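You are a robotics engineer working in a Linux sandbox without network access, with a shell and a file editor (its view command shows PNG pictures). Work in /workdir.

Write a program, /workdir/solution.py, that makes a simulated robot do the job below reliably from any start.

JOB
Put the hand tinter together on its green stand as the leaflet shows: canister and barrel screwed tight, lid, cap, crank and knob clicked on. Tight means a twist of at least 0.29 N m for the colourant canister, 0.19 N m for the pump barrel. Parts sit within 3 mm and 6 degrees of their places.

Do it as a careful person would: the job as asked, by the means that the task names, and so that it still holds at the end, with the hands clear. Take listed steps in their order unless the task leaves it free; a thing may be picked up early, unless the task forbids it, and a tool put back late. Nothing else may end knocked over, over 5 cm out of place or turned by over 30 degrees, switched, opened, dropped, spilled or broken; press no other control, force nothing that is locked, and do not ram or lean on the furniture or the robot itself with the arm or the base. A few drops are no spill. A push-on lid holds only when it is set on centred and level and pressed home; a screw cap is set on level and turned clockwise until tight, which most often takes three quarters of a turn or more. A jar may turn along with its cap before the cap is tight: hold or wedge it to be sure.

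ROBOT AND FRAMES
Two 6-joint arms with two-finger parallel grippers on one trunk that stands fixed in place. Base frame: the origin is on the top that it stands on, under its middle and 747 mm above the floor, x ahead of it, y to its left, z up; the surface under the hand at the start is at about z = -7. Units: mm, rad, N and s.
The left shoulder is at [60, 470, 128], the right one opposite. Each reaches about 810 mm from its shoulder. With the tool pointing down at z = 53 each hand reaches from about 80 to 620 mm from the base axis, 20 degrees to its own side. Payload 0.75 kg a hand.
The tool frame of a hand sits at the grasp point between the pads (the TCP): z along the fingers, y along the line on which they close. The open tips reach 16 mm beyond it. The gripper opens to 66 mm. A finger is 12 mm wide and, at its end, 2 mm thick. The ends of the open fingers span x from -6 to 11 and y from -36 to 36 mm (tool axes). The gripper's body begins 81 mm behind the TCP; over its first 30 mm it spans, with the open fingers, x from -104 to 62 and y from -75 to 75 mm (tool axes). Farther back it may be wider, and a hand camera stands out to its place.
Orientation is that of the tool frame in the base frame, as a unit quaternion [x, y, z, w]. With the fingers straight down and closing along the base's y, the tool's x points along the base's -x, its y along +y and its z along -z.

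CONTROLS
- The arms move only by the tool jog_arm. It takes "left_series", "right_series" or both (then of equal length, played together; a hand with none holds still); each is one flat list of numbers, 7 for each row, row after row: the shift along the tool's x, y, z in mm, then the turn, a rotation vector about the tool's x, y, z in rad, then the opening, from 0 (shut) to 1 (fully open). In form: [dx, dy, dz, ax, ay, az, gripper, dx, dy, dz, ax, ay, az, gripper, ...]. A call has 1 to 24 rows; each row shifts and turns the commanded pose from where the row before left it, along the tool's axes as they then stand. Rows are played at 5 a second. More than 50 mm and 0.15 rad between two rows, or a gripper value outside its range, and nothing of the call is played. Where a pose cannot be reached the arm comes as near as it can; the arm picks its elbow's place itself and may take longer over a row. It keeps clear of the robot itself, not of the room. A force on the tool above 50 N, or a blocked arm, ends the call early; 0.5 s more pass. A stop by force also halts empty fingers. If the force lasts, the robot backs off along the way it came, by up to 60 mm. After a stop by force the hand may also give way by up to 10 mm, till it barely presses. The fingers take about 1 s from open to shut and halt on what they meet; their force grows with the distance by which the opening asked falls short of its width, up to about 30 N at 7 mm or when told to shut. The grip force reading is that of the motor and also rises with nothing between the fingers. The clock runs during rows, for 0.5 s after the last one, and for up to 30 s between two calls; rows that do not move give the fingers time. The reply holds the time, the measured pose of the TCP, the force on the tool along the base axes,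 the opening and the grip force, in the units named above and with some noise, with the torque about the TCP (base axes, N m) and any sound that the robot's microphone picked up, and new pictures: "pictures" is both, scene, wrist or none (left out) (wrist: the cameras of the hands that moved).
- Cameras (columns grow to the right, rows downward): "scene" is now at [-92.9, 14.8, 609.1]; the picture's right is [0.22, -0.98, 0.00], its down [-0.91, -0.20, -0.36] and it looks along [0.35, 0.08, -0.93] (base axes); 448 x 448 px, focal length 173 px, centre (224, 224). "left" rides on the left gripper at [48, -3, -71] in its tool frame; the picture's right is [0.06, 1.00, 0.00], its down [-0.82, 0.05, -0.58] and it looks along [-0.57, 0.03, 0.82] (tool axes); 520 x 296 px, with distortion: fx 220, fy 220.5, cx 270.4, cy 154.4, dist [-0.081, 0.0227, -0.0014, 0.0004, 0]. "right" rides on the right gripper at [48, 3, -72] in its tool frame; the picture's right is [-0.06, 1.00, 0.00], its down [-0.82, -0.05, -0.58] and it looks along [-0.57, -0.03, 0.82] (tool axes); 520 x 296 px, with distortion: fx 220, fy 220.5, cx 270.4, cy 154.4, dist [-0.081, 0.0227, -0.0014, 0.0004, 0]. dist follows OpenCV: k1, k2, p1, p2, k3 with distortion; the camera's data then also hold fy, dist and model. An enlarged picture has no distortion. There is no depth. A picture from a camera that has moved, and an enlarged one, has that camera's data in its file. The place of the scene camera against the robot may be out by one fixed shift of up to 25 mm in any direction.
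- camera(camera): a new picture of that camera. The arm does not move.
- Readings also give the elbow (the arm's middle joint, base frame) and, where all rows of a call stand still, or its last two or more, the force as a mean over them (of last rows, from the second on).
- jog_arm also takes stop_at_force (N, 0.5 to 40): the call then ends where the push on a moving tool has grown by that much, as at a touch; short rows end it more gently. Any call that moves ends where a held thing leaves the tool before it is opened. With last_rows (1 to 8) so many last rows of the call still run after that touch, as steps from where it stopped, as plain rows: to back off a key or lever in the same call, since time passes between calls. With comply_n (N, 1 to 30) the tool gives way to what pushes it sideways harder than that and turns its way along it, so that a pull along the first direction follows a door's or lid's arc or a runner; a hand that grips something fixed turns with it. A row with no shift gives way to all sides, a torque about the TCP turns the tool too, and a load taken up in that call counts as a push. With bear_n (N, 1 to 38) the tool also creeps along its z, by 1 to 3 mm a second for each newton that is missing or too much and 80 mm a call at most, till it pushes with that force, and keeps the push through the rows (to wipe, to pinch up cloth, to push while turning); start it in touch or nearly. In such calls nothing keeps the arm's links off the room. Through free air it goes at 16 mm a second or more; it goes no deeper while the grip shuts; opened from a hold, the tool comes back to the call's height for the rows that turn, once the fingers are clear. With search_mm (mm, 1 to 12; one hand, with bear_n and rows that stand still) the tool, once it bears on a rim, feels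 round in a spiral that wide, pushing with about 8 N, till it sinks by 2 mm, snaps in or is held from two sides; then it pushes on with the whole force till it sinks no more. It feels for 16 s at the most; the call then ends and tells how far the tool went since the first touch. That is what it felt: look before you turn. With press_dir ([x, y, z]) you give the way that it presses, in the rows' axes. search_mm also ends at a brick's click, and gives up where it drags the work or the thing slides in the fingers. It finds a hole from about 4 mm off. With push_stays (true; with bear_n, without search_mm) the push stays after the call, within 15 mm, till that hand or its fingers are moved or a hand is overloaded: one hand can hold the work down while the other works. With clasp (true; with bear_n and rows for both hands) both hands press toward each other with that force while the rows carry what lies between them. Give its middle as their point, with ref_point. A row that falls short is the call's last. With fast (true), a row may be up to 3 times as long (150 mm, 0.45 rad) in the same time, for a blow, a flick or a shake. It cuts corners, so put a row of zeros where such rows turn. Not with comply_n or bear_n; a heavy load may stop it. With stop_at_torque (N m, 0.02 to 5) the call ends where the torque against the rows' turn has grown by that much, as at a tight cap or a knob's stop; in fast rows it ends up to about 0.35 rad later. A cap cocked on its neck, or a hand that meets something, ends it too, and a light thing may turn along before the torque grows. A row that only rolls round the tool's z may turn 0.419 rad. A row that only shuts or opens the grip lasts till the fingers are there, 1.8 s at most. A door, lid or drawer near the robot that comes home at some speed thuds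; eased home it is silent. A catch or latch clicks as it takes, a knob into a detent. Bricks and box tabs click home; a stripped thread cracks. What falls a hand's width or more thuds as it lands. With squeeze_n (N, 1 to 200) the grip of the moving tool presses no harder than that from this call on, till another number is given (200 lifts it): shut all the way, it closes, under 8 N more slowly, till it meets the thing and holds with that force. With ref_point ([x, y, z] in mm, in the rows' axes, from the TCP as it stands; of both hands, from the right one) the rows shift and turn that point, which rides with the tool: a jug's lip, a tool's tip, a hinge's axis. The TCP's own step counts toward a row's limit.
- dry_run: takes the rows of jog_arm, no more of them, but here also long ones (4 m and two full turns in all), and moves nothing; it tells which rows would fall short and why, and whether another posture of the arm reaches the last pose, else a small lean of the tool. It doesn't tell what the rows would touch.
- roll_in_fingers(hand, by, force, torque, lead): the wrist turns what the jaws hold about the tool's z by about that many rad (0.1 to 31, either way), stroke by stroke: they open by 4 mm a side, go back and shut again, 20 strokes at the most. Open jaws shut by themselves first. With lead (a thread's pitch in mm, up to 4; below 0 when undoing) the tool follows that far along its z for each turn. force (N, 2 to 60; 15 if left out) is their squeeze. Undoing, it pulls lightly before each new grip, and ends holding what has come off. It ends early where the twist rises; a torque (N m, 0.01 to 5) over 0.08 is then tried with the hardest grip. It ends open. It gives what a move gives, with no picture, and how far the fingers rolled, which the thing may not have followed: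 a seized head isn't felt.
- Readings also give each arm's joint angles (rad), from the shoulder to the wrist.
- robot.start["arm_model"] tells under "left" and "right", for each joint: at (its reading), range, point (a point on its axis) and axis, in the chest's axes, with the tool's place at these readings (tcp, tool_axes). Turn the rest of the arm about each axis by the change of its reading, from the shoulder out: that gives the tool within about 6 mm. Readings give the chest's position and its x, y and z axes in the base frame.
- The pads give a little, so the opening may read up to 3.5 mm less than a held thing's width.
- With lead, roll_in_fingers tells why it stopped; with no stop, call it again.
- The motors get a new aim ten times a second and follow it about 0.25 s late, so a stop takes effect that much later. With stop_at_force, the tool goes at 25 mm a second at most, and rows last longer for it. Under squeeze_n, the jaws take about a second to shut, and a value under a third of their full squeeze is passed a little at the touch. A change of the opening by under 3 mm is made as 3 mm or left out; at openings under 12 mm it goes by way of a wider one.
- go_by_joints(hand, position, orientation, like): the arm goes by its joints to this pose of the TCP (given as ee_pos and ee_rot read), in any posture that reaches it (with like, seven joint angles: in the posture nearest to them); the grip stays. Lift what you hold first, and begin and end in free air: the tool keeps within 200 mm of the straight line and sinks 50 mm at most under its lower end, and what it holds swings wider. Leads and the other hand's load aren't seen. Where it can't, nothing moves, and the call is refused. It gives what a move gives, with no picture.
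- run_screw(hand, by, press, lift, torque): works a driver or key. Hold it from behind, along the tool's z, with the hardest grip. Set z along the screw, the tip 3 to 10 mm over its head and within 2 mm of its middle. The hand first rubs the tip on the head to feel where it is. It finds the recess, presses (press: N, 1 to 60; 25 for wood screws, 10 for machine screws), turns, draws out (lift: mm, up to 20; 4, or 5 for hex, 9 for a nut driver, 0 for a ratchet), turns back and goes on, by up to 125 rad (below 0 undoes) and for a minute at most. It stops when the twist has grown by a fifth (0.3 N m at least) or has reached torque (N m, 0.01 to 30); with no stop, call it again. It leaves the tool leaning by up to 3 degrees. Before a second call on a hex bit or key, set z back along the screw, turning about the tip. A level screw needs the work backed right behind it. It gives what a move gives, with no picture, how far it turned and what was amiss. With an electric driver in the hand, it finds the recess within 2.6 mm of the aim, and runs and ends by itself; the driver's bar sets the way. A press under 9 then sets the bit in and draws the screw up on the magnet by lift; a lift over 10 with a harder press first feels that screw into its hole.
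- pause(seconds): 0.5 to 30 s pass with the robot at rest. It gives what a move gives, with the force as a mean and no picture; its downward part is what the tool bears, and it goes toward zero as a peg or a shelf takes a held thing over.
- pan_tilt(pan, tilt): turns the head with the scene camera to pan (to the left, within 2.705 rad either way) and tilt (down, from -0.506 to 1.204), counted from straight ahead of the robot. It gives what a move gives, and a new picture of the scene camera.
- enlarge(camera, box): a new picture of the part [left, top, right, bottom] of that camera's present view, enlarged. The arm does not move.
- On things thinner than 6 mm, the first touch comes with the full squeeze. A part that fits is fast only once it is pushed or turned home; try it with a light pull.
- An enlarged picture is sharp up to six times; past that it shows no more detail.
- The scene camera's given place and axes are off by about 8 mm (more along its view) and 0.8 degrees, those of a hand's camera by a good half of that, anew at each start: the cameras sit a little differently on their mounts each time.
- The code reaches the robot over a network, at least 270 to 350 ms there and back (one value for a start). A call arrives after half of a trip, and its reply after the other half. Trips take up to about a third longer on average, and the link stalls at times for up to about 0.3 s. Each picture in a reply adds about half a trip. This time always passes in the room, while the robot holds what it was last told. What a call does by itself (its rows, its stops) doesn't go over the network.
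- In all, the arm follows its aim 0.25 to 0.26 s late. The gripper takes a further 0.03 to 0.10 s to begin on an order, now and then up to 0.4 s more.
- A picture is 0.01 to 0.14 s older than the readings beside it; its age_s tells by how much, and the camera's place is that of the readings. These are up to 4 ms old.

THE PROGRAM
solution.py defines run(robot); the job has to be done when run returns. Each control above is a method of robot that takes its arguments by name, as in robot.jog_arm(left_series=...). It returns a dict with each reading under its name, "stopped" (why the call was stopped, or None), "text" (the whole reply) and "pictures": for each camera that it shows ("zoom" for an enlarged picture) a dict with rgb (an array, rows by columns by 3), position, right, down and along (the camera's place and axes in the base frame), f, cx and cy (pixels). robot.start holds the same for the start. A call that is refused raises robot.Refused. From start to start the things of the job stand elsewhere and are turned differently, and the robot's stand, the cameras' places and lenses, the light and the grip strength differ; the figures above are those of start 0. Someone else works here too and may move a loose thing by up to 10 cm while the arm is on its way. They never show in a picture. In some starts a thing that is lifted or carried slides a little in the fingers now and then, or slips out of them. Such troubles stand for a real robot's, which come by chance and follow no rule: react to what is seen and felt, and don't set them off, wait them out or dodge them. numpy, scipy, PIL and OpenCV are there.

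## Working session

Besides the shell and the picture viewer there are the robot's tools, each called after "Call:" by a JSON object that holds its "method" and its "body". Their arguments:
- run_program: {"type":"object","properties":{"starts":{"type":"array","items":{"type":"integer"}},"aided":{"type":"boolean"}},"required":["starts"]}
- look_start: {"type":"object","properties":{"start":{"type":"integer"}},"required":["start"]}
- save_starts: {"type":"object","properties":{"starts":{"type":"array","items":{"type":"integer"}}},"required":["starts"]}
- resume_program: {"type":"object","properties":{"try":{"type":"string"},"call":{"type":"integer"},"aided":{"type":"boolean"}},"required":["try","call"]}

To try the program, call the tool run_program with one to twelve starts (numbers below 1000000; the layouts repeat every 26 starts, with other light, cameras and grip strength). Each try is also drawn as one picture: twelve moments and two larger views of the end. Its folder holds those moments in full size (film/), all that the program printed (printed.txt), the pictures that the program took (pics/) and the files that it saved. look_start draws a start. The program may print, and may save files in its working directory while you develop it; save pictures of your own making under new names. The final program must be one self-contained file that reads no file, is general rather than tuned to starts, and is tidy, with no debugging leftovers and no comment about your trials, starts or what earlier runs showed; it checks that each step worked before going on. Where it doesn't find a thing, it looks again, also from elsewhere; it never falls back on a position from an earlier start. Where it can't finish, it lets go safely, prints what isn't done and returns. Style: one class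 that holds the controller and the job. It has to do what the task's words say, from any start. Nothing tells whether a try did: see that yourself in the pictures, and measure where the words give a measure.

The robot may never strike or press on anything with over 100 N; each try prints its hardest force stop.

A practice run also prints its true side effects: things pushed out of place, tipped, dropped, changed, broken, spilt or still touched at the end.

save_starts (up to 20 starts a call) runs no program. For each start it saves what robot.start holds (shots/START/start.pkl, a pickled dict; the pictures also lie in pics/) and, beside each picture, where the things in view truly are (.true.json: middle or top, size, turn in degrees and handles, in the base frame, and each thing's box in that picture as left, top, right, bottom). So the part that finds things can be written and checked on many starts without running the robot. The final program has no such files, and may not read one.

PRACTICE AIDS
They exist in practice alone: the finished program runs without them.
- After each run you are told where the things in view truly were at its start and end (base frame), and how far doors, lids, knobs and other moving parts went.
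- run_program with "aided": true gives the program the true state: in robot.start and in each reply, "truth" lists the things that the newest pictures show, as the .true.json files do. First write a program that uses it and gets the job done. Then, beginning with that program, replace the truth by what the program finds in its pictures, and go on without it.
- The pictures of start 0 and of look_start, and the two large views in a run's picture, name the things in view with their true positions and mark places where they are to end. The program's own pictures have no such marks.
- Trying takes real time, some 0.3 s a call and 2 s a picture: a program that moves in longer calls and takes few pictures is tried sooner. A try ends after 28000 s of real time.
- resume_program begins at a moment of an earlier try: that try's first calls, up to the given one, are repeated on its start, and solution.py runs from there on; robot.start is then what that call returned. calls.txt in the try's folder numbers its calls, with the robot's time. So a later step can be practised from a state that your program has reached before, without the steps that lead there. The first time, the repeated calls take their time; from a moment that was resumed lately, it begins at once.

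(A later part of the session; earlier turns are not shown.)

Call:
{"method": "run_program", "body": {"starts": [39,40,41,42,43,44,45,46,47,48,49,75], "aided": true}}

```text
start 39: the program ran to its end; ended at 664 s after 372 calls; force stops 0; side effects: none; picture: runs/054_start39/film.png
truly, at the start (base frame, mm): canister seal middle [248.0, 111.0, 1.0], turned 64.0 degrees; stirring paddle middle [359.0, 66.0, 58.0], turned -98.0 degrees; pump plunger middle [350.0, 2.0, 54.0], turned -98.0 degrees; dose collar middle [84.0, 75.0, 4.0], turned 59.0 degrees; colourant canister middle [83.0, 303.0, 25.0], turned -105.0 degrees; canister lid middle [446.0, 516.0, 6.0], turned 5.0 degrees; stirring crank middle [415.0, 152.0, 6.0], turned 178.0 degrees; pump barrel middle [247.0, 5.0, 14.0], turned -119.0 degrees; barrel cap middle [174.0, 290.0, 6.0], turned 18.0 degrees; plunger knob middle [269.0, -90.0, 10.0], turned -7.0 degrees; leaflet middle [527.0, -568.0, 130.0], turned -98.0 degrees; teal t-shirt middle [322.0, -328.0, 29.0], its own corners (two of the hem, then the upper outer ends) [[243.0, -322.0, -2.0], [316.0, -323.0, -2.0], [357.0, -432.0, -2.0], [278.0, -244.0, -2.0]], the middle of its top edge [402.0, -362.0, 2.0], 20% lying open
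truly, at the end (base frame, mm): canister seal middle [286.0, 274.0, 71.0], turned 68.0 degrees; stirring paddle middle [287.0, 273.0, 149.0], turned -99.0 degrees; pump valve middle [163.0, 169.0, 9.0], turned 11.0 degrees; pump plunger middle [350.0, 2.0, 54.0], turned -98.0 degrees; dose collar middle [84.0, 75.0, 4.0], turned 59.0 degrees; colourant canister middle [286.0, 273.0, 128.0], turned 47.0 degrees; canister lid middle [286.0, 273.0, 183.0], turned -77.0 degrees; stirring crank middle [298.0, 263.0, 208.0], turned -41.0 degrees; pump barrel middle [247.0, 5.0, 14.0], turned -119.0 degrees; barrel cap middle [174.0, 290.0, 6.0], turned 18.0 degrees; plunger knob middle [269.0, -90.0, 10.0], turned -7.0 degrees; leaflet middle [527.0, -568.0, 130.0], turned -98.0 degrees; teal t-shirt middle [322.0, -328.0, 29.0], its own corners (two of the hem, then the upper outer ends) [[243.0, -322.0, -2.0], [316.0, -323.0, -2.0], [357.0, -432.0, -2.0], [278.0, -244.0, -2.0]], the middle of its top edge [402.0, -362.0, 2.0], 20% lying open
todo 0

start 40: the program ran to its end; ended at 2323 s after 687 calls; force stops 0; side effects: tinter paddle on the floor; picture: runs/054_start40/film.png
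truly, at the start (base frame, mm): canister seal middle [150.0, 107.0, 4.0], turned 53.0 degrees; stirring paddle middle [374.0, -19.0, 60.0], turned -90.0 degrees; pump valve middle [297.0, -160.0, 12.0], turned -171.0 degrees; pump plunger middle [374.0, -84.0, 57.0], turned -90.0 degrees; dose collar middle [95.0, 229.0, 7.0], turned 36.0 degrees; colourant canister middle [294.0, 395.0, 28.0], turned 12.0 degrees; canister lid middle [470.0, 414.0, 8.0], turned 92.0 degrees; stirring crank middle [158.0, 225.0, 8.0], turned -156.0 degrees; pump barrel middle [136.0, -112.0, 17.0], turned -77.0 degrees; barrel cap middle [289.0, -86.0, 8.0], turned -159.0 degrees; plunger knob middle [228.0, 19.0, 13.0], turned 71.0 degrees; leaflet middle [558.0, 82.0, 132.0], turned -79.0 degrees; teal t-shirt middle [394.0, -414.0, 31.0], its own corners (two of the hem, then the upper outer ends) [[315.0, -420.0, 1.0], [387.0, -411.0, 1.0], [443.0, -513.0, 1.0], [338.0, -338.0, 1.0]], the middle of its top edge [477.0, -437.0, 5.0], 20% lying open
truly, at the end (base frame, mm): stirring paddle middle [-71.0, 905.0, -734.0], turned 118.0 degrees; pump valve middle [297.0, -160.0, 12.0], turned -171.0 degrees; pump plunger middle [374.0, -84.0, 57.0], turned -90.0 degrees; dose collar middle [95.0, 229.0, 7.0], turned 36.0 degrees; colourant canister middle [273.0, 176.0, 130.0], turned 24.0 degrees; canister lid middle [470.0, 414.0, 8.0], turned 92.0 degrees; stirring crank middle [158.0, 225.0, 8.0], turned -156.0 degrees; pump barrel middle [136.0, -112.0, 17.0], turned -77.0 degrees; barrel cap middle [289.0, -86.0, 8.0], turned -159.0 degrees; plunger knob middle [228.0, 19.0, 13.0], turned 71.0 degrees; teal t-shirt middle [394.0, -414.0, 31.0], its own corners (two of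 the hem, then the upper outer ends) [[315.0, -420.0, 1.0], [387.0, -411.0, 1.0], [443.0, -513.0, 1.0], [338.0, -338.0, 1.0]], the middle of its top edge [477.0, -437.0, 5.0], 20% lying open
todo 9

start 41: the program ran to its end; ended at 2220 s after 1258 calls; force stops 0; side effects: none; picture: runs/054_start41/film.png
truly, at the start (base frame, mm): canister seal middle [266.0, 448.0, -5.0], turned -44.0 degrees; stirring paddle middle [347.0, 44.0, 52.0], turned -83.0 degrees; pump plunger middle [354.0, -21.0, 48.0], turned -83.0 degrees; dose collar middle [424.0, 220.0, -2.0], turned -55.0 degrees; colourant canister middle [224.0, 29.0, 19.0], turned -179.0 degrees; canister lid middle [392.0, 309.0, 0.0], turned -129.0 degrees; stirring crank middle [202.0, 363.0, 0.0], turned -137.0 degrees; pump barrel middle [220.0, -177.0, 8.0], turned -132.0 degrees; barrel cap middle [448.0, -19.0, 0.0], turned -136.0 degrees; plunger knob middle [147.0, 172.0, 4.0], turned 137.0 degrees; teal t-shirt middle [411.0, -347.0, 23.0], its own corners (two of the hem, then the upper outer ends) [[333.0, -361.0, -7.0], [404.0, -344.0, -8.0], [472.0, -439.0, -8.0], [348.0, -277.0, -8.0]], the middle of its top edge [497.0, -360.0, -4.0], 20% lying open; leaflet middle [670.0, -527.0, 124.0], turned -83.0 degrees
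truly, at the end (base frame, mm): canister seal middle [224.0, 226.0, 65.0], turned -51.0 degrees; stirring paddle middle [224.0, 225.0, 143.0], turned -82.0 degrees; pump plunger middle [234.0, 141.0, 142.0], turned 56.0 degrees; dose collar middle [235.0, 141.0, 174.0], turned -39.0 degrees; colourant canister middle [224.0, 225.0, 122.0], turned -176.0 degrees; canister lid middle [224.0, 225.0, 177.0], turned -172.0 degrees; stirring crank middle [226.0, 210.0, 202.0], turned -83.0 degrees; pump barrel middle [234.0, 141.0, 109.0], turned 15.0 degrees; barrel cap middle [234.0, 141.0, 159.0], turned -37.0 degrees; plunger knob middle [234.0, 141.0, 198.0], turned 128.0 degrees; teal t-shirt middle [411.0, -347.0, 23.0], its own corners (two of the hem, then the upper outer ends) [[333.0, -361.0, -7.0], [404.0, -344.0, -8.0], [472.0, -439.0, -8.0], [348.0, -277.0, -8.0]], the middle of its top edge [497.0, -360.0, -4.0], 20% lying open
todo 0

start 42: the program ran to its end; ended at 2328 s after 1281 calls; force stops 0; side effects: none; picture: runs/054_start42/film.png
truly, at the start (base frame, mm): canister seal middle [239.0, 363.0, -5.0], turned -37.0 degrees; stirring paddle middle [341.0, 52.0, 52.0], turned -81.0 degrees; pump valve middle [451.0, 32.0, 3.0], turned 115.0 degrees; pump plunger middle [351.0, -12.0, 48.0], turned -81.0 degrees; dose collar middle [125.0, 120.0, -2.0], turned 47.0 degrees; colourant canister middle [328.0, 191.0, 19.0], turned 107.0 degrees; canister lid middle [233.0, 479.0, 0.0], turned -159.0 degrees; stirring crank middle [104.0, 240.0, 0.0], turned -89.0 degrees; pump barrel middle [456.0, -118.0, 8.0], turned -168.0 degrees; barrel cap middle [241.0, 3.0, 0.0], turned 86.0 degrees; plunger knob middle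 [114.0, 18.0, 4.0], turned 53.0 degrees; teal t-shirt middle [422.0, -335.0, 23.0], its own corners (two of the hem, then the upper outer ends) [[345.0, -353.0, -7.0], [414.0, -332.0, -8.0], [486.0, -424.0, -8.0], [355.0, -268.0, -8.0]], the middle of its top edge [508.0, -344.0, -4.0], 20% lying open; leaflet middle [688.0, -504.0, 124.0], turned -81.0 degrees; leaflet middle [566.0, 273.0, 124.0], turned -77.0 degrees
truly, at the end (base frame, mm): canister seal middle [211.0, 229.0, 65.0], turned -6.0 degrees; stirring paddle middle [211.0, 229.0, 143.0], turned -82.0 degrees; pump valve middle [224.0, 145.0, 74.0], turned -3.0 degrees; pump plunger middle [224.0, 145.0, 142.0], turned -104.0 degrees; dose collar middle [224.0, 145.0, 174.0], turned 85.0 degrees; colourant canister middle [211.0, 229.0, 122.0], turned 141.0 degrees; canister lid middle [211.0, 229.0, 177.0], turned -166.0 degrees; stirring crank middle [213.0, 213.0, 201.0], turned -82.0 degrees; pump barrel middle [224.0, 145.0, 109.0], turned -1.0 degrees; barrel cap middle [224.0, 145.0, 159.0], turned 128.0 degrees; plunger knob middle [225.0, 144.0, 198.0], turned 77.0 degrees; teal t-shirt middle [422.0, -335.0, 23.0], its own corners (two of the hem, then the upper outer ends) [[345.0, -353.0, -7.0], [414.0, -332.0, -8.0], [486.0, -424.0, -8.0], [355.0, -268.0, -8.0]], the middle of its top edge [508.0, -344.0, -4.0], 20% lying open
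todo 0

start 43: the program ran to its end; ended at 2603 s after 748 calls; force stops 0; side effects: none; picture: runs/054_start43/film.png
truly, at the start (base frame, mm): canister seal middle [382.0, 116.0, 2.0], turned 66.0 degrees; stirring paddle middle [336.0, -8.0, 58.0], turned -96.0 degrees; pump plunger middle [330.0, -73.0, 55.0], turned -96.0 degrees; dose collar middle [375.0, 52.0, 5.0], turned 158.0 degrees; colourant canister middle [495.0, 445.0, 26.0], turned 120.0 degrees; canister lid middle [378.0, 400.0, 6.0], turned -30.0 degrees; stirring crank middle [159.0, 358.0, 7.0], turned 51.0 degrees; pump barrel middle [245.0, -39.0, 15.0], turned -120.0 degrees; barrel cap middle [234.0, 290.0, 6.0], turned -158.0 degrees; plunger knob middle [134.0, 154.0, 11.0], turned 66.0 degrees; teal t-shirt middle [315.0, -403.0, 30.0], its own corners (two of the hem, then the upper outer ends) [[236.0, -400.0, -1.0], [309.0, -399.0, -1.0], [355.0, -506.0, -1.0], [268.0, -322.0, -1.0]], the middle of its top edge [397.0, -434.0, 3.0], 20% lying open; leaflet middle [529.0, -635.0, 130.0], turned -96.0 degrees
truly, at the end (base frame, mm): canister seal middle [256.0, 196.0, 72.0], turned 25.0 degrees; stirring paddle middle [282.0, 113.0, 124.0], turned -95.0 degrees; pump plunger middle [330.0, -73.0, 55.0], turned -96.0 degrees; dose collar middle [375.0, 52.0, 5.0], turned 158.0 degrees; colourant canister middle [256.0, 196.0, 128.0], turned 35.0 degrees; canister lid middle [378.0, 400.0, 6.0], turned -30.0 degrees; stirring crank middle [159.0, 358.0, 7.0], turned 51.0 degrees; pump barrel middle [245.0, -39.0, 15.0], turned -120.0 degrees; barrel cap middle [234.0, 290.0, 6.0], turned -158.0 degrees; plunger knob middle [134.0, 154.0, 11.0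], turned 66.0 degrees; teal t-shirt middle [315.0, -403.0, 30.0], its own corners (two of the hem, then the upper outer ends) [[236.0, -400.0, -1.0], [309.0, -399.0, -1.0], [355.0, -506.0, -1.0], [268.0, -322.0, -1.0]], the middle of its top edge [397.0, -434.0, 3.0], 20% lying open; leaflet middle [529.0, -635.0, 130.0], turned -96.0 degrees
todo 9

start 44: the program ran to its end; ended at 1902 s after 1074 calls; force stops 0; side effects: none; picture: runs/054_start44/film.png
truly, at the start (base frame, mm): canister seal middle [268.0, 501.0, -1.0], turned 99.0 degrees; stirring paddle middle [282.0, 37.0, 56.0], turned -93.0 degrees; pump valve middle [364.0, 203.0, 7.0], turned 174.0 degrees; pump plunger middle [278.0, -28.0, 52.0], turned -93.0 degrees; dose collar middle [35.0, 191.0, 2.0], turned -94.0 degrees; colourant canister middle [321.0, 400.0, 23.0], turned 1.0 degrees; canister lid middle [300.0, 144.0, 4.0], turned -70.0 degrees; stirring crank middle [249.0, 301.0, 6.0], turned -172.0 degrees; pump barrel middle [361.0, -135.0, 12.0], turned 29.0 degrees; barrel cap middle [146.0, -41.0, 4.0], turned 111.0 degrees; plunger knob middle [59.0, 273.0, 8.0], turned 17.0 degrees; leaflet middle [499.0, -582.0, 128.0], turned -93.0 degrees; teal t-shirt middle [276.0, -359.0, 27.0], its own corners (two of the hem, then the upper outer ends) [[197.0, -359.0, -3.0], [269.0, -354.0, -3.0], [319.0, -460.0, -4.0], [226.0, -279.0, -4.0]], the middle of its top edge [358.0, -386.0, 0.0], 20% lying open; leaflet middle [552.0, 286.0, 128.0], turned -90.0 degrees
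truly, at the end (base frame, mm): canister seal middle [194.0, 238.0, 69.0], turned -33.0 degrees; stirring paddle middle [194.0, 238.0, 147.0], turned -96.0 degrees; pump valve middle [188.0, 153.0, 78.0], turned 171.0 degrees; pump plunger middle [188.0, 153.0, 146.0], turned 74.0 degrees; dose collar middle [188.0, 153.0, 179.0], turned -93.0 degrees; colourant canister middle [193.0, 238.0, 126.0], turned -179.0 degrees; canister lid middle [193.0, 238.0, 181.0], turned -39.0 degrees; stirring crank middle [193.0, 222.0, 206.0], turned -93.0 degrees; pump barrel middle [188.0, 153.0, 113.0], turned -48.0 degrees; barrel cap middle [188.0, 153.0, 163.0], turned 159.0 degrees; plunger knob middle [188.0, 152.0, 203.0], turned -2.0 degrees; leaflet middle [499.0, -582.0, 128.0], turned -93.0 degrees; teal t-shirt middle [276.0, -359.0, 27.0], its own corners (two of the hem, then the upper outer ends) [[197.0, -359.0, -3.0], [269.0, -354.0, -3.0], [319.0, -460.0, -4.0], [226.0, -279.0, -4.0]], the middle of its top edge [358.0, -386.0, 0.0], 20% lying open
todo 0

start 45: the program ran to its end; ended at 1953 s after 1085 calls; force stops 0; side effects: none; picture: runs/054_start45/film.png
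truly, at the start (base frame, mm): canister seal middle [145.0, 281.0, 3.0], turned 20.0 degrees; stirring paddle middle [374.0, 21.0, 60.0], turned -86.0 degrees; pump valve middle [254.0, -105.0, 11.0], turned -108.0 degrees; pump plunger middle [378.0, -44.0, 56.0], turned -86.0 degrees; dose collar middle [316.0, -87.0, 6.0], turned -88.0 degrees; colourant canister middle [418.0, 145.0, 27.0], turned -87.0 degrees; canister lid middle [382.0, 446.0, 8.0], turned -177.0 degrees; stirring crank middle [210.0, 324.0, 8.0], turned 68.0 degrees; pump barrel middle [470.0, -74.0, 16.0], turned -109.0 degrees; barrel cap middle [120.0, -85.0, 8.0], turned -163.0 degrees; plunger knob middle [149.0, -183.0, 12.0], turned 85.0 degrees; leaflet middle [631.0, 173.0, 132.0], turned -92.0 degrees; teal t-shirt middle [416.0, -373.0, 31.0], its own corners (two of the hem, then the upper outer ends) [[337.0, -382.0, 0.0], [409.0, -369.0, 0.0], [471.0, -468.0, 0.0], [357.0, -299.0, 0.0]], the middle of its top edge [501.0, -390.0, 4.0], 20% lying open
truly, at the end (base frame, mm): stirring paddle middle [262.0, 209.0, 151.0], turned -87.0 degrees; pump valve middle [267.0, 125.0, 82.0], turned -62.0 degrees; pump plunger middle [267.0, 125.0, 150.0], turned 1.0 degrees; dose collar middle [267.0, 124.0, 182.0], turned -30.0 degrees; colourant canister middle [262.0, 210.0, 130.0], turned 103.0 degrees; canister lid middle [262.0, 210.0, 185.0], turned 93.0 degrees; stirring crank middle [263.0, 194.0, 210.0], turned -85.0 degrees; pump barrel middle [267.0, 125.0, 117.0], turned 164.0 degrees; barrel cap middle [267.0, 125.0, 167.0], turned -53.0 degrees; plunger knob middle [267.0, 125.0, 206.0], turned 84.0 degrees; teal t-shirt middle [416.0, -373.0, 31.0], its own corners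 (two of the hem, then the upper outer ends) [[337.0, -382.0, 0.0], [409.0, -369.0, 0.0], [471.0, -468.0, 0.0], [357.0, -299.0, 0.0]], the middle of its top edge [501.0, -390.0, 4.0], 20% lying open
todo 0

start 46: the program ran to its end; ended at 1470 s after 778 calls; force stops 0; side effects: none; picture: runs/054_start46/film.png
truly, at the start (base frame, mm): canister seal middle [463.0, 104.0, 3.0], turned 176.0 degrees; stirring paddle middle [343.0, -21.0, 60.0], turned -96.0 degrees; pump plunger middle [337.0, -86.0, 56.0], turned -96.0 degrees; dose collar middle [339.0, 86.0, 6.0], turned 106.0 degrees; colourant canister middle [308.0, 275.0, 27.0], turned 122.0 degrees; canister lid middle [152.0, 161.0, 8.0], turned -118.0 degrees; stirring crank middle [189.0, 287.0, 8.0], turned 105.0 degrees; pump barrel middle [235.0, -116.0, 16.0], turned -7.0 degrees; barrel cap middle [159.0, 86.0, 8.0], turned 94.0 degrees; plunger knob middle [69.0, -80.0, 12.0], turned 136.0 degrees; leaflet middle [642.0, 233.0, 132.0], turned -90.0 degrees; teal t-shirt middle [321.0, -417.0, 31.0], its own corners (two of the hem, then the upper outer ends) [[241.0, -413.0, 1.0], [314.0, -412.0, 1.0], [359.0, -520.0, 0.0], [274.0, -335.0, 0.0]], the middle of its top edge [402.0, -448.0, 4.0], 20% lying open
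truly, at the end (base frame, mm): stirring paddle middle [265.0, 182.0, 151.0], turned -90.0 degrees; pump plunger middle [337.0, -86.0, 56.0], turned -96.0 degrees; dose collar middle [339.0, 86.0, 6.0], turned 106.0 degrees; colourant canister middle [264.0, 183.0, 130.0], turned -68.0 degrees; canister lid middle [266.0, 181.0, 191.0], turned -83.0 degrees; stirring crank middle [189.0, 287.0, 8.0], turned 105.0 degrees; pump barrel middle [235.0, -116.0, 16.0], turned -7.0 degrees; barrel cap middle [159.0, 86.0, 8.0], turned 94.0 degrees; plunger knob middle [69.0, -80.0, 12.0], turned 136.0 degrees; teal t-shirt middle [321.0, -417.0, 31.0], its own corners (two of the hem, then the upper outer ends) [[241.0, -413.0, 1.0], [314.0, -412.0, 1.0], [359.0, -520.0, 0.0], [274.0, -335.0, 0.0]], the middle of its top edge [402.0, -448.0, 4.0], 20% lying open; leaflet middle [533.0, -649.0, 132.0], turned -96.0 degrees
todo 8

start 47: the program ran to its end; ended at 1451 s after 860 calls; force stops 0; side effects: none; picture: runs/054_start47/film.png
truly, at the start (base frame, mm): canister seal middle [274.0, -5.0, 0.0], turned 85.0 degrees; stirring paddle middle [372.0, 14.0, 57.0], turned -87.0 degrees; pump valve middle [171.0, 0.0, 8.0], turned 14.0 degrees; pump plunger middle [376.0, -51.0, 53.0], turned -87.0 degrees; dose collar middle [217.0, -40.0, 3.0], turned 160.0 degrees; colourant canister middle [187.0, 288.0, 24.0], turned 163.0 degrees; canister lid middle [148.0, 153.0, 5.0], turned 19.0 degrees; stirring crank middle [186.0, 404.0, 5.0], turned 108.0 degrees; pump barrel middle [307.0, 49.0, 13.0], turned -168.0 degrees; barrel cap middle [429.0, 54.0, 5.0], turned -152.0 degrees; plunger knob middle [264.0, -134.0, 9.0], turned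 -67.0 degrees; leaflet middle [588.0, 200.0, 129.0], turned -83.0 degrees; teal t-shirt middle [414.0, -380.0, 28.0], its own corners (two of the hem, then the upper outer ends) [[335.0, -389.0, -2.0], [407.0, -376.0, -2.0], [469.0, -475.0, -3.0], [354.0, -306.0, -3.0]], the middle of its top edge [499.0, -397.0, 1.0], 20% lying open
truly, at the end (base frame, mm): canister seal middle [260.0, 203.0, 70.0], turned 139.0 degrees; stirring paddle middle [260.0, 202.0, 148.0], turned -86.0 degrees; pump plunger middle [266.0, 117.0, 147.0], turned 2.0 degrees; dose collar middle [266.0, 117.0, 179.0], turned -154.0 degrees; colourant canister middle [260.0, 203.0, 127.0], turned -150.0 degrees; canister lid middle [260.0, 203.0, 182.0], turned 70.0 degrees; stirring crank middle [261.0, 187.0, 207.0], turned -87.0 degrees; pump barrel middle [265.0, 118.0, 114.0], turned -100.0 degrees; barrel cap middle [265.0, 118.0, 164.0], turned -148.0 degrees; plunger knob middle [266.0, 117.0, 204.0], turned -10.0 degrees; teal t-shirt middle [414.0, -380.0, 28.0], its own corners (two of the hem, then the upper outer ends) [[335.0, -389.0, -2.0], [407.0, -376.0, -2.0], [469.0, -475.0, -3.0], [354.0, -306.0, -3.0]], the middle of its top edge [499.0, -397.0, 1.0], 20% lying open
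todo 0

start 48: the program ran to its end; ended at 2080 s after 1119 calls; force stops 0; side effects: none; picture: runs/054_start48/film.png
truly, at the start (base frame, mm): canister seal middle [451.0, 327.0, -1.0], turned 65.0 degrees; stirring paddle middle [350.0, -36.0, 55.0], turned -95.0 degrees; pump valve middle [279.0, -159.0, 7.0], turned 21.0 degrees; pump plunger middle [344.0, -100.0, 52.0], turned -95.0 degrees; dose collar middle [204.0, -99.0, 2.0], turned -120.0 degrees; colourant canister middle [417.0, 65.0, 23.0], turned -35.0 degrees; canister lid middle [422.0, 193.0, 3.0], turned 49.0 degrees; stirring crank middle [165.0, 273.0, 4.0], turned 130.0 degrees; pump barrel middle [416.0, -125.0, 12.0], turned 126.0 degrees; barrel cap middle [338.0, 270.0, 3.0], turned 32.0 degrees; plunger knob middle [118.0, 131.0, 8.0], turned 16.0 degrees; leaflet middle [647.0, 76.0, 128.0], turned -94.0 degrees; teal t-shirt middle [335.0, -431.0, 27.0], its own corners (two of the hem, then the upper outer ends) [[255.0, -430.0, -4.0], [328.0, -427.0, -4.0], [376.0, -534.0, -4.0], [286.0, -350.0, -4.0]], the middle of its top edge [416.0, -461.0, 0.0], 20% lying open
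truly, at the end (base frame, mm): canister seal middle [266.0, 167.0, 69.0], turned 59.0 degrees; stirring paddle middle [266.0, 167.0, 146.0], turned -96.0 degrees; pump valve middle [259.0, 83.0, 78.0], turned 91.0 degrees; pump plunger middle [259.0, 82.0, 146.0], turned -171.0 degrees; dose collar middle [260.0, 82.0, 178.0], turned 163.0 degrees; colourant canister middle [266.0, 167.0, 125.0], turned 33.0 degrees; canister lid middle [266.0, 167.0, 181.0], turned 45.0 degrees; stirring crank middle [265.0, 151.0, 205.0], turned -95.0 degrees; pump barrel middle [259.0, 82.0, 113.0], turned -161.0 degrees; barrel cap middle [259.0, 82.0, 163.0], turned 61.0 degrees; plunger knob middle [259.0, 82.0, 202.0], turned 57.0 degrees; teal t-shirt middle [335.0, -431.0, 27.0], its own corners (two of the hem, then the upper outer ends) [[255.0, -430.0, -4.0], [328.0, -427.0, -4.0], [376.0, -534.0, -4.0], [286.0, -350.0, -4.0]], the middle of its top edge [416.0, -461.0, 0.0], 20% lying open; leaflet middle [552.0, -660.0, 128.0], turned -95.0 degrees
todo 0

start 49: the program ran to its end; ended at 3691 s after 1075 calls; force stops 0; side effects: none; picture: runs/054_start49/film.png
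truly, at the start (base frame, mm): canister seal middle [308.0, 414.0, -4.0], turned 113.0 degrees; stirring paddle middle [349.0, -3.0, 53.0], turned -89.0 degrees; pump valve middle [71.0, 93.0, 4.0], turned -59.0 degrees; pump plunger middle [350.0, -68.0, 49.0], turned -89.0 degrees; dose collar middle [301.0, -187.0, -1.0], turned 60.0 degrees; colourant canister middle [412.0, 259.0, 20.0], turned -64.0 degrees; canister lid middle [208.0, 345.0, 1.0], turned -95.0 degrees; stirring crank middle [126.0, 183.0, 1.0], turned -5.0 degrees; pump barrel middle [307.0, -76.0, 9.0], turned 90.0 degrees; barrel cap middle [123.0, 95.0, 1.0], turned 170.0 degrees; plunger knob middle [225.0, -9.0, 5.0], turned -110.0 degrees; leaflet middle [595.0, 190.0, 125.0], turned -93.0 degrees; teal t-shirt middle [373.0, -398.0, 24.0], its own corners (two of the hem, then the upper outer ends) [[294.0, -404.0, -6.0], [366.0, -394.0, -7.0], [424.0, -496.0, -7.0], [317.0, -322.0, -7.0]], the middle of its top edge [457.0, -419.0, -3.0], 20% lying open
truly, at the end (base frame, mm): canister seal middle [246.0, 190.0, 66.0], turned 120.0 degrees; stirring paddle middle [276.0, 124.0, 119.0], turned -87.0 degrees; pump valve middle [61.0, 92.0, 4.0], turned -58.0 degrees; pump plunger middle [350.0, -68.0, 49.0], turned -89.0 degrees; dose collar middle [301.0, -187.0, -1.0], turned 60.0 degrees; colourant canister middle [246.0, 190.0, 123.0], turned -71.0 degrees; canister lid middle [208.0, 345.0, 1.0], turned -95.0 degrees; stirring crank middle [-38.0, 363.0, 1.0], turned -140.0 degrees; pump barrel middle [307.0, -76.0, 9.0], turned 90.0 degrees; barrel cap middle [85.0, 86.0, 1.0], turned 135.0 degrees; plunger knob middle [225.0, -9.0, 5.0], turned -110.0 degrees; teal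 t-shirt middle [373.0, -398.0, 24.0], its own corners (two of the hem, then the upper outer ends) [[294.0, -404.0, -6.0], [366.0, -394.0, -7.0], [424.0, -496.0, -7.0], [317.0, -322.0, -7.0]], the middle of its top edge [457.0, -419.0, -3.0], 20% lying open; leaflet middle [612.0, -604.0, 125.0], turned -89.0 degrees
todo 9

start 75: the program ran to its end; ended at 2142 s after 1146 calls; force stops 0; side effects: none; picture: runs/054_start75/film.png
truly, at the start (base frame, mm): canister seal middle [308.0, 414.0, -4.0], turned 113.0 degrees; stirring paddle middle [349.0, -3.0, 53.0], turned -89.0 degrees; pump plunger middle [350.0, -68.0, 49.0], turned -89.0 degrees; dose collar middle [301.0, -187.0, -1.0], turned 60.0 degrees; colourant canister middle [412.0, 259.0, 20.0], turned -64.0 degrees; canister lid middle [208.0, 345.0, 1.0], turned -95.0 degrees; stirring crank middle [126.0, 183.0, 1.0], turned -5.0 degrees; pump barrel middle [307.0, -76.0, 9.0], turned 90.0 degrees; barrel cap middle [123.0, 95.0, 1.0], turned 170.0 degrees; plunger knob middle [225.0, -9.0, 5.0], turned -110.0 degrees; leaflet middle [595.0, 190.0, 125.0], turned -93.0 degrees; teal t-shirt middle [373.0, -398.0, 24.0], its own corners (two of the hem, then the upper outer ends) [[294.0, -404.0, -6.0], [366.0, -394.0, -7.0], [423.0, -496.0, -7.0], [317.0, -322.0, -7.0]], the middle of its top edge [457.0, -420.0, -3.0], 20% lying open
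truly, at the end (base frame, mm): canister seal middle [246.0, 191.0, 66.0], turned 108.0 degrees; stirring paddle middle [246.0, 190.0, 144.0], turned 89.0 degrees; pump plunger middle [247.0, 105.0, 143.0], turned -5.0 degrees; dose collar middle [247.0, 105.0, 175.0], turned 120.0 degrees; colourant canister middle [246.0, 190.0, 123.0], turned -65.0 degrees; canister lid middle [246.0, 190.0, 178.0], turned -125.0 degrees; stirring crank middle [246.0, 175.0, 203.0], turned -89.0 degrees; pump barrel middle [247.0, 105.0, 110.0], turned 45.0 degrees; barrel cap middle [247.0, 105.0, 160.0], turned -170.0 degrees; plunger knob middle [247.0, 105.0, 199.0], turned -174.0 degrees; teal t-shirt middle [373.0, -398.0, 24.0], its own corners (two of the hem, then the upper outer ends) [[294.0, -404.0, -6.0], [366.0, -394.0, -7.0], [423.0, -496.0, -7.0], [317.0, -322.0, -7.0]], the middle of its top edge [457.0, -420.0, -3.0], 20% lying open; leaflet middle [612.0, -604.0, 125.0], turned -89.0 degrees
todo 0
```

```bash
cd /workdir; ls; cat tr.sh bad.sh; ls runs | tail -15; wc -l parts/*
```

```text
__pycache__
ba0.py
ba1.py
ba2.py
bad.sh
build.sh
cal.pkl
cal0.py
cal1.py
cal2.py
cal3.py
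cal4.py
cmdq.py
crank0.py
det0.py
det1.py
dev.py
dims0.py
dims1.py
ed.py
err0.py
err1.py
exp1.py
exp1a.py
fallback_052.py
fing.py
fing2.py
fit0.py
gt.pkl
gt.py
gt2.py
mech.py
mont.py
parts
pics
proto.py
py
rd.py
runs
scr.py
shots
show_gt.py
smoke.py
sol.py
solution.py
start0
stress.py
t1.py
t10.py
t11.py
t12.py
t13.py
t14.py
t15.py
t16.py
t17.py
t18.py
t19.py
t2.py
t20.py
t21.py
t22.py
t3.py
t4.py
t5.py
t6.py
t7.py
t8.py
t9.py
tr.sh
tracer.py
vis.py
wrapper.py
#!/bin/bash
# tr.sh run from to
awk -v a=${2:-0} -v b=${3:-99999} '{if ($1 ~ /^[0-9]+$/) n=$1; else if ($1 ~ /^#[0-9]+$/) n=substr($1,2)+0; if (n>=a && n<=b) print}' /workdir/runs/$1/trace.txt | sed 's/the force on the tool changed by as much as was asked/FS/; s/the left tool went since the first touch/went/; s/  */ /g'| cut -c1-190
#!/bin/bash
# only the unusual lines
/workdir/tr.sh "$@" | grep -v -E "^ #.* FS| base |survey| room | plan (left|right) |settle [0-7] |STEP|look [a-z]* r(1\.|0\.[789])[0-9]* moved \[ ?-?[0-3]\.[0-9]? +-?[0-3]\.[0-9]? +-?[0-3]\.|inspect True|load r(1\.|0\.[89])[0-9]* sh[0-9.]* \[ ?-?0\.[0-9]? +-?0\.[0-9]? +-?[01]\.[0-9]? ?\] \[ ?-?[0-2]\.[0-9]? +-?[0-2]\.| lower .* ok |torque grew|heard: snap" | awk '{if ($3=="take") {t=$0} else {if (t!="" && $0 !~ /^ /) print t; t=""; print}}' | cut -c1-140
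053_start20
053_start23
053_start25
054_start39
054_start40
054_start41
054_start42
054_start43
054_start44
054_start45
054_start46
054_start47
054_start48
054_start49
054_start75
   189 parts/a_geometry.py
   116 parts/b_models.py
   137 parts/c_vision.py
   261 parts/d_search.py
   137 parts/e_arm.py
   319 parts/f_control.py
   267 parts/g_seeing.py
   571 parts/h_job.py
  1997 total
```

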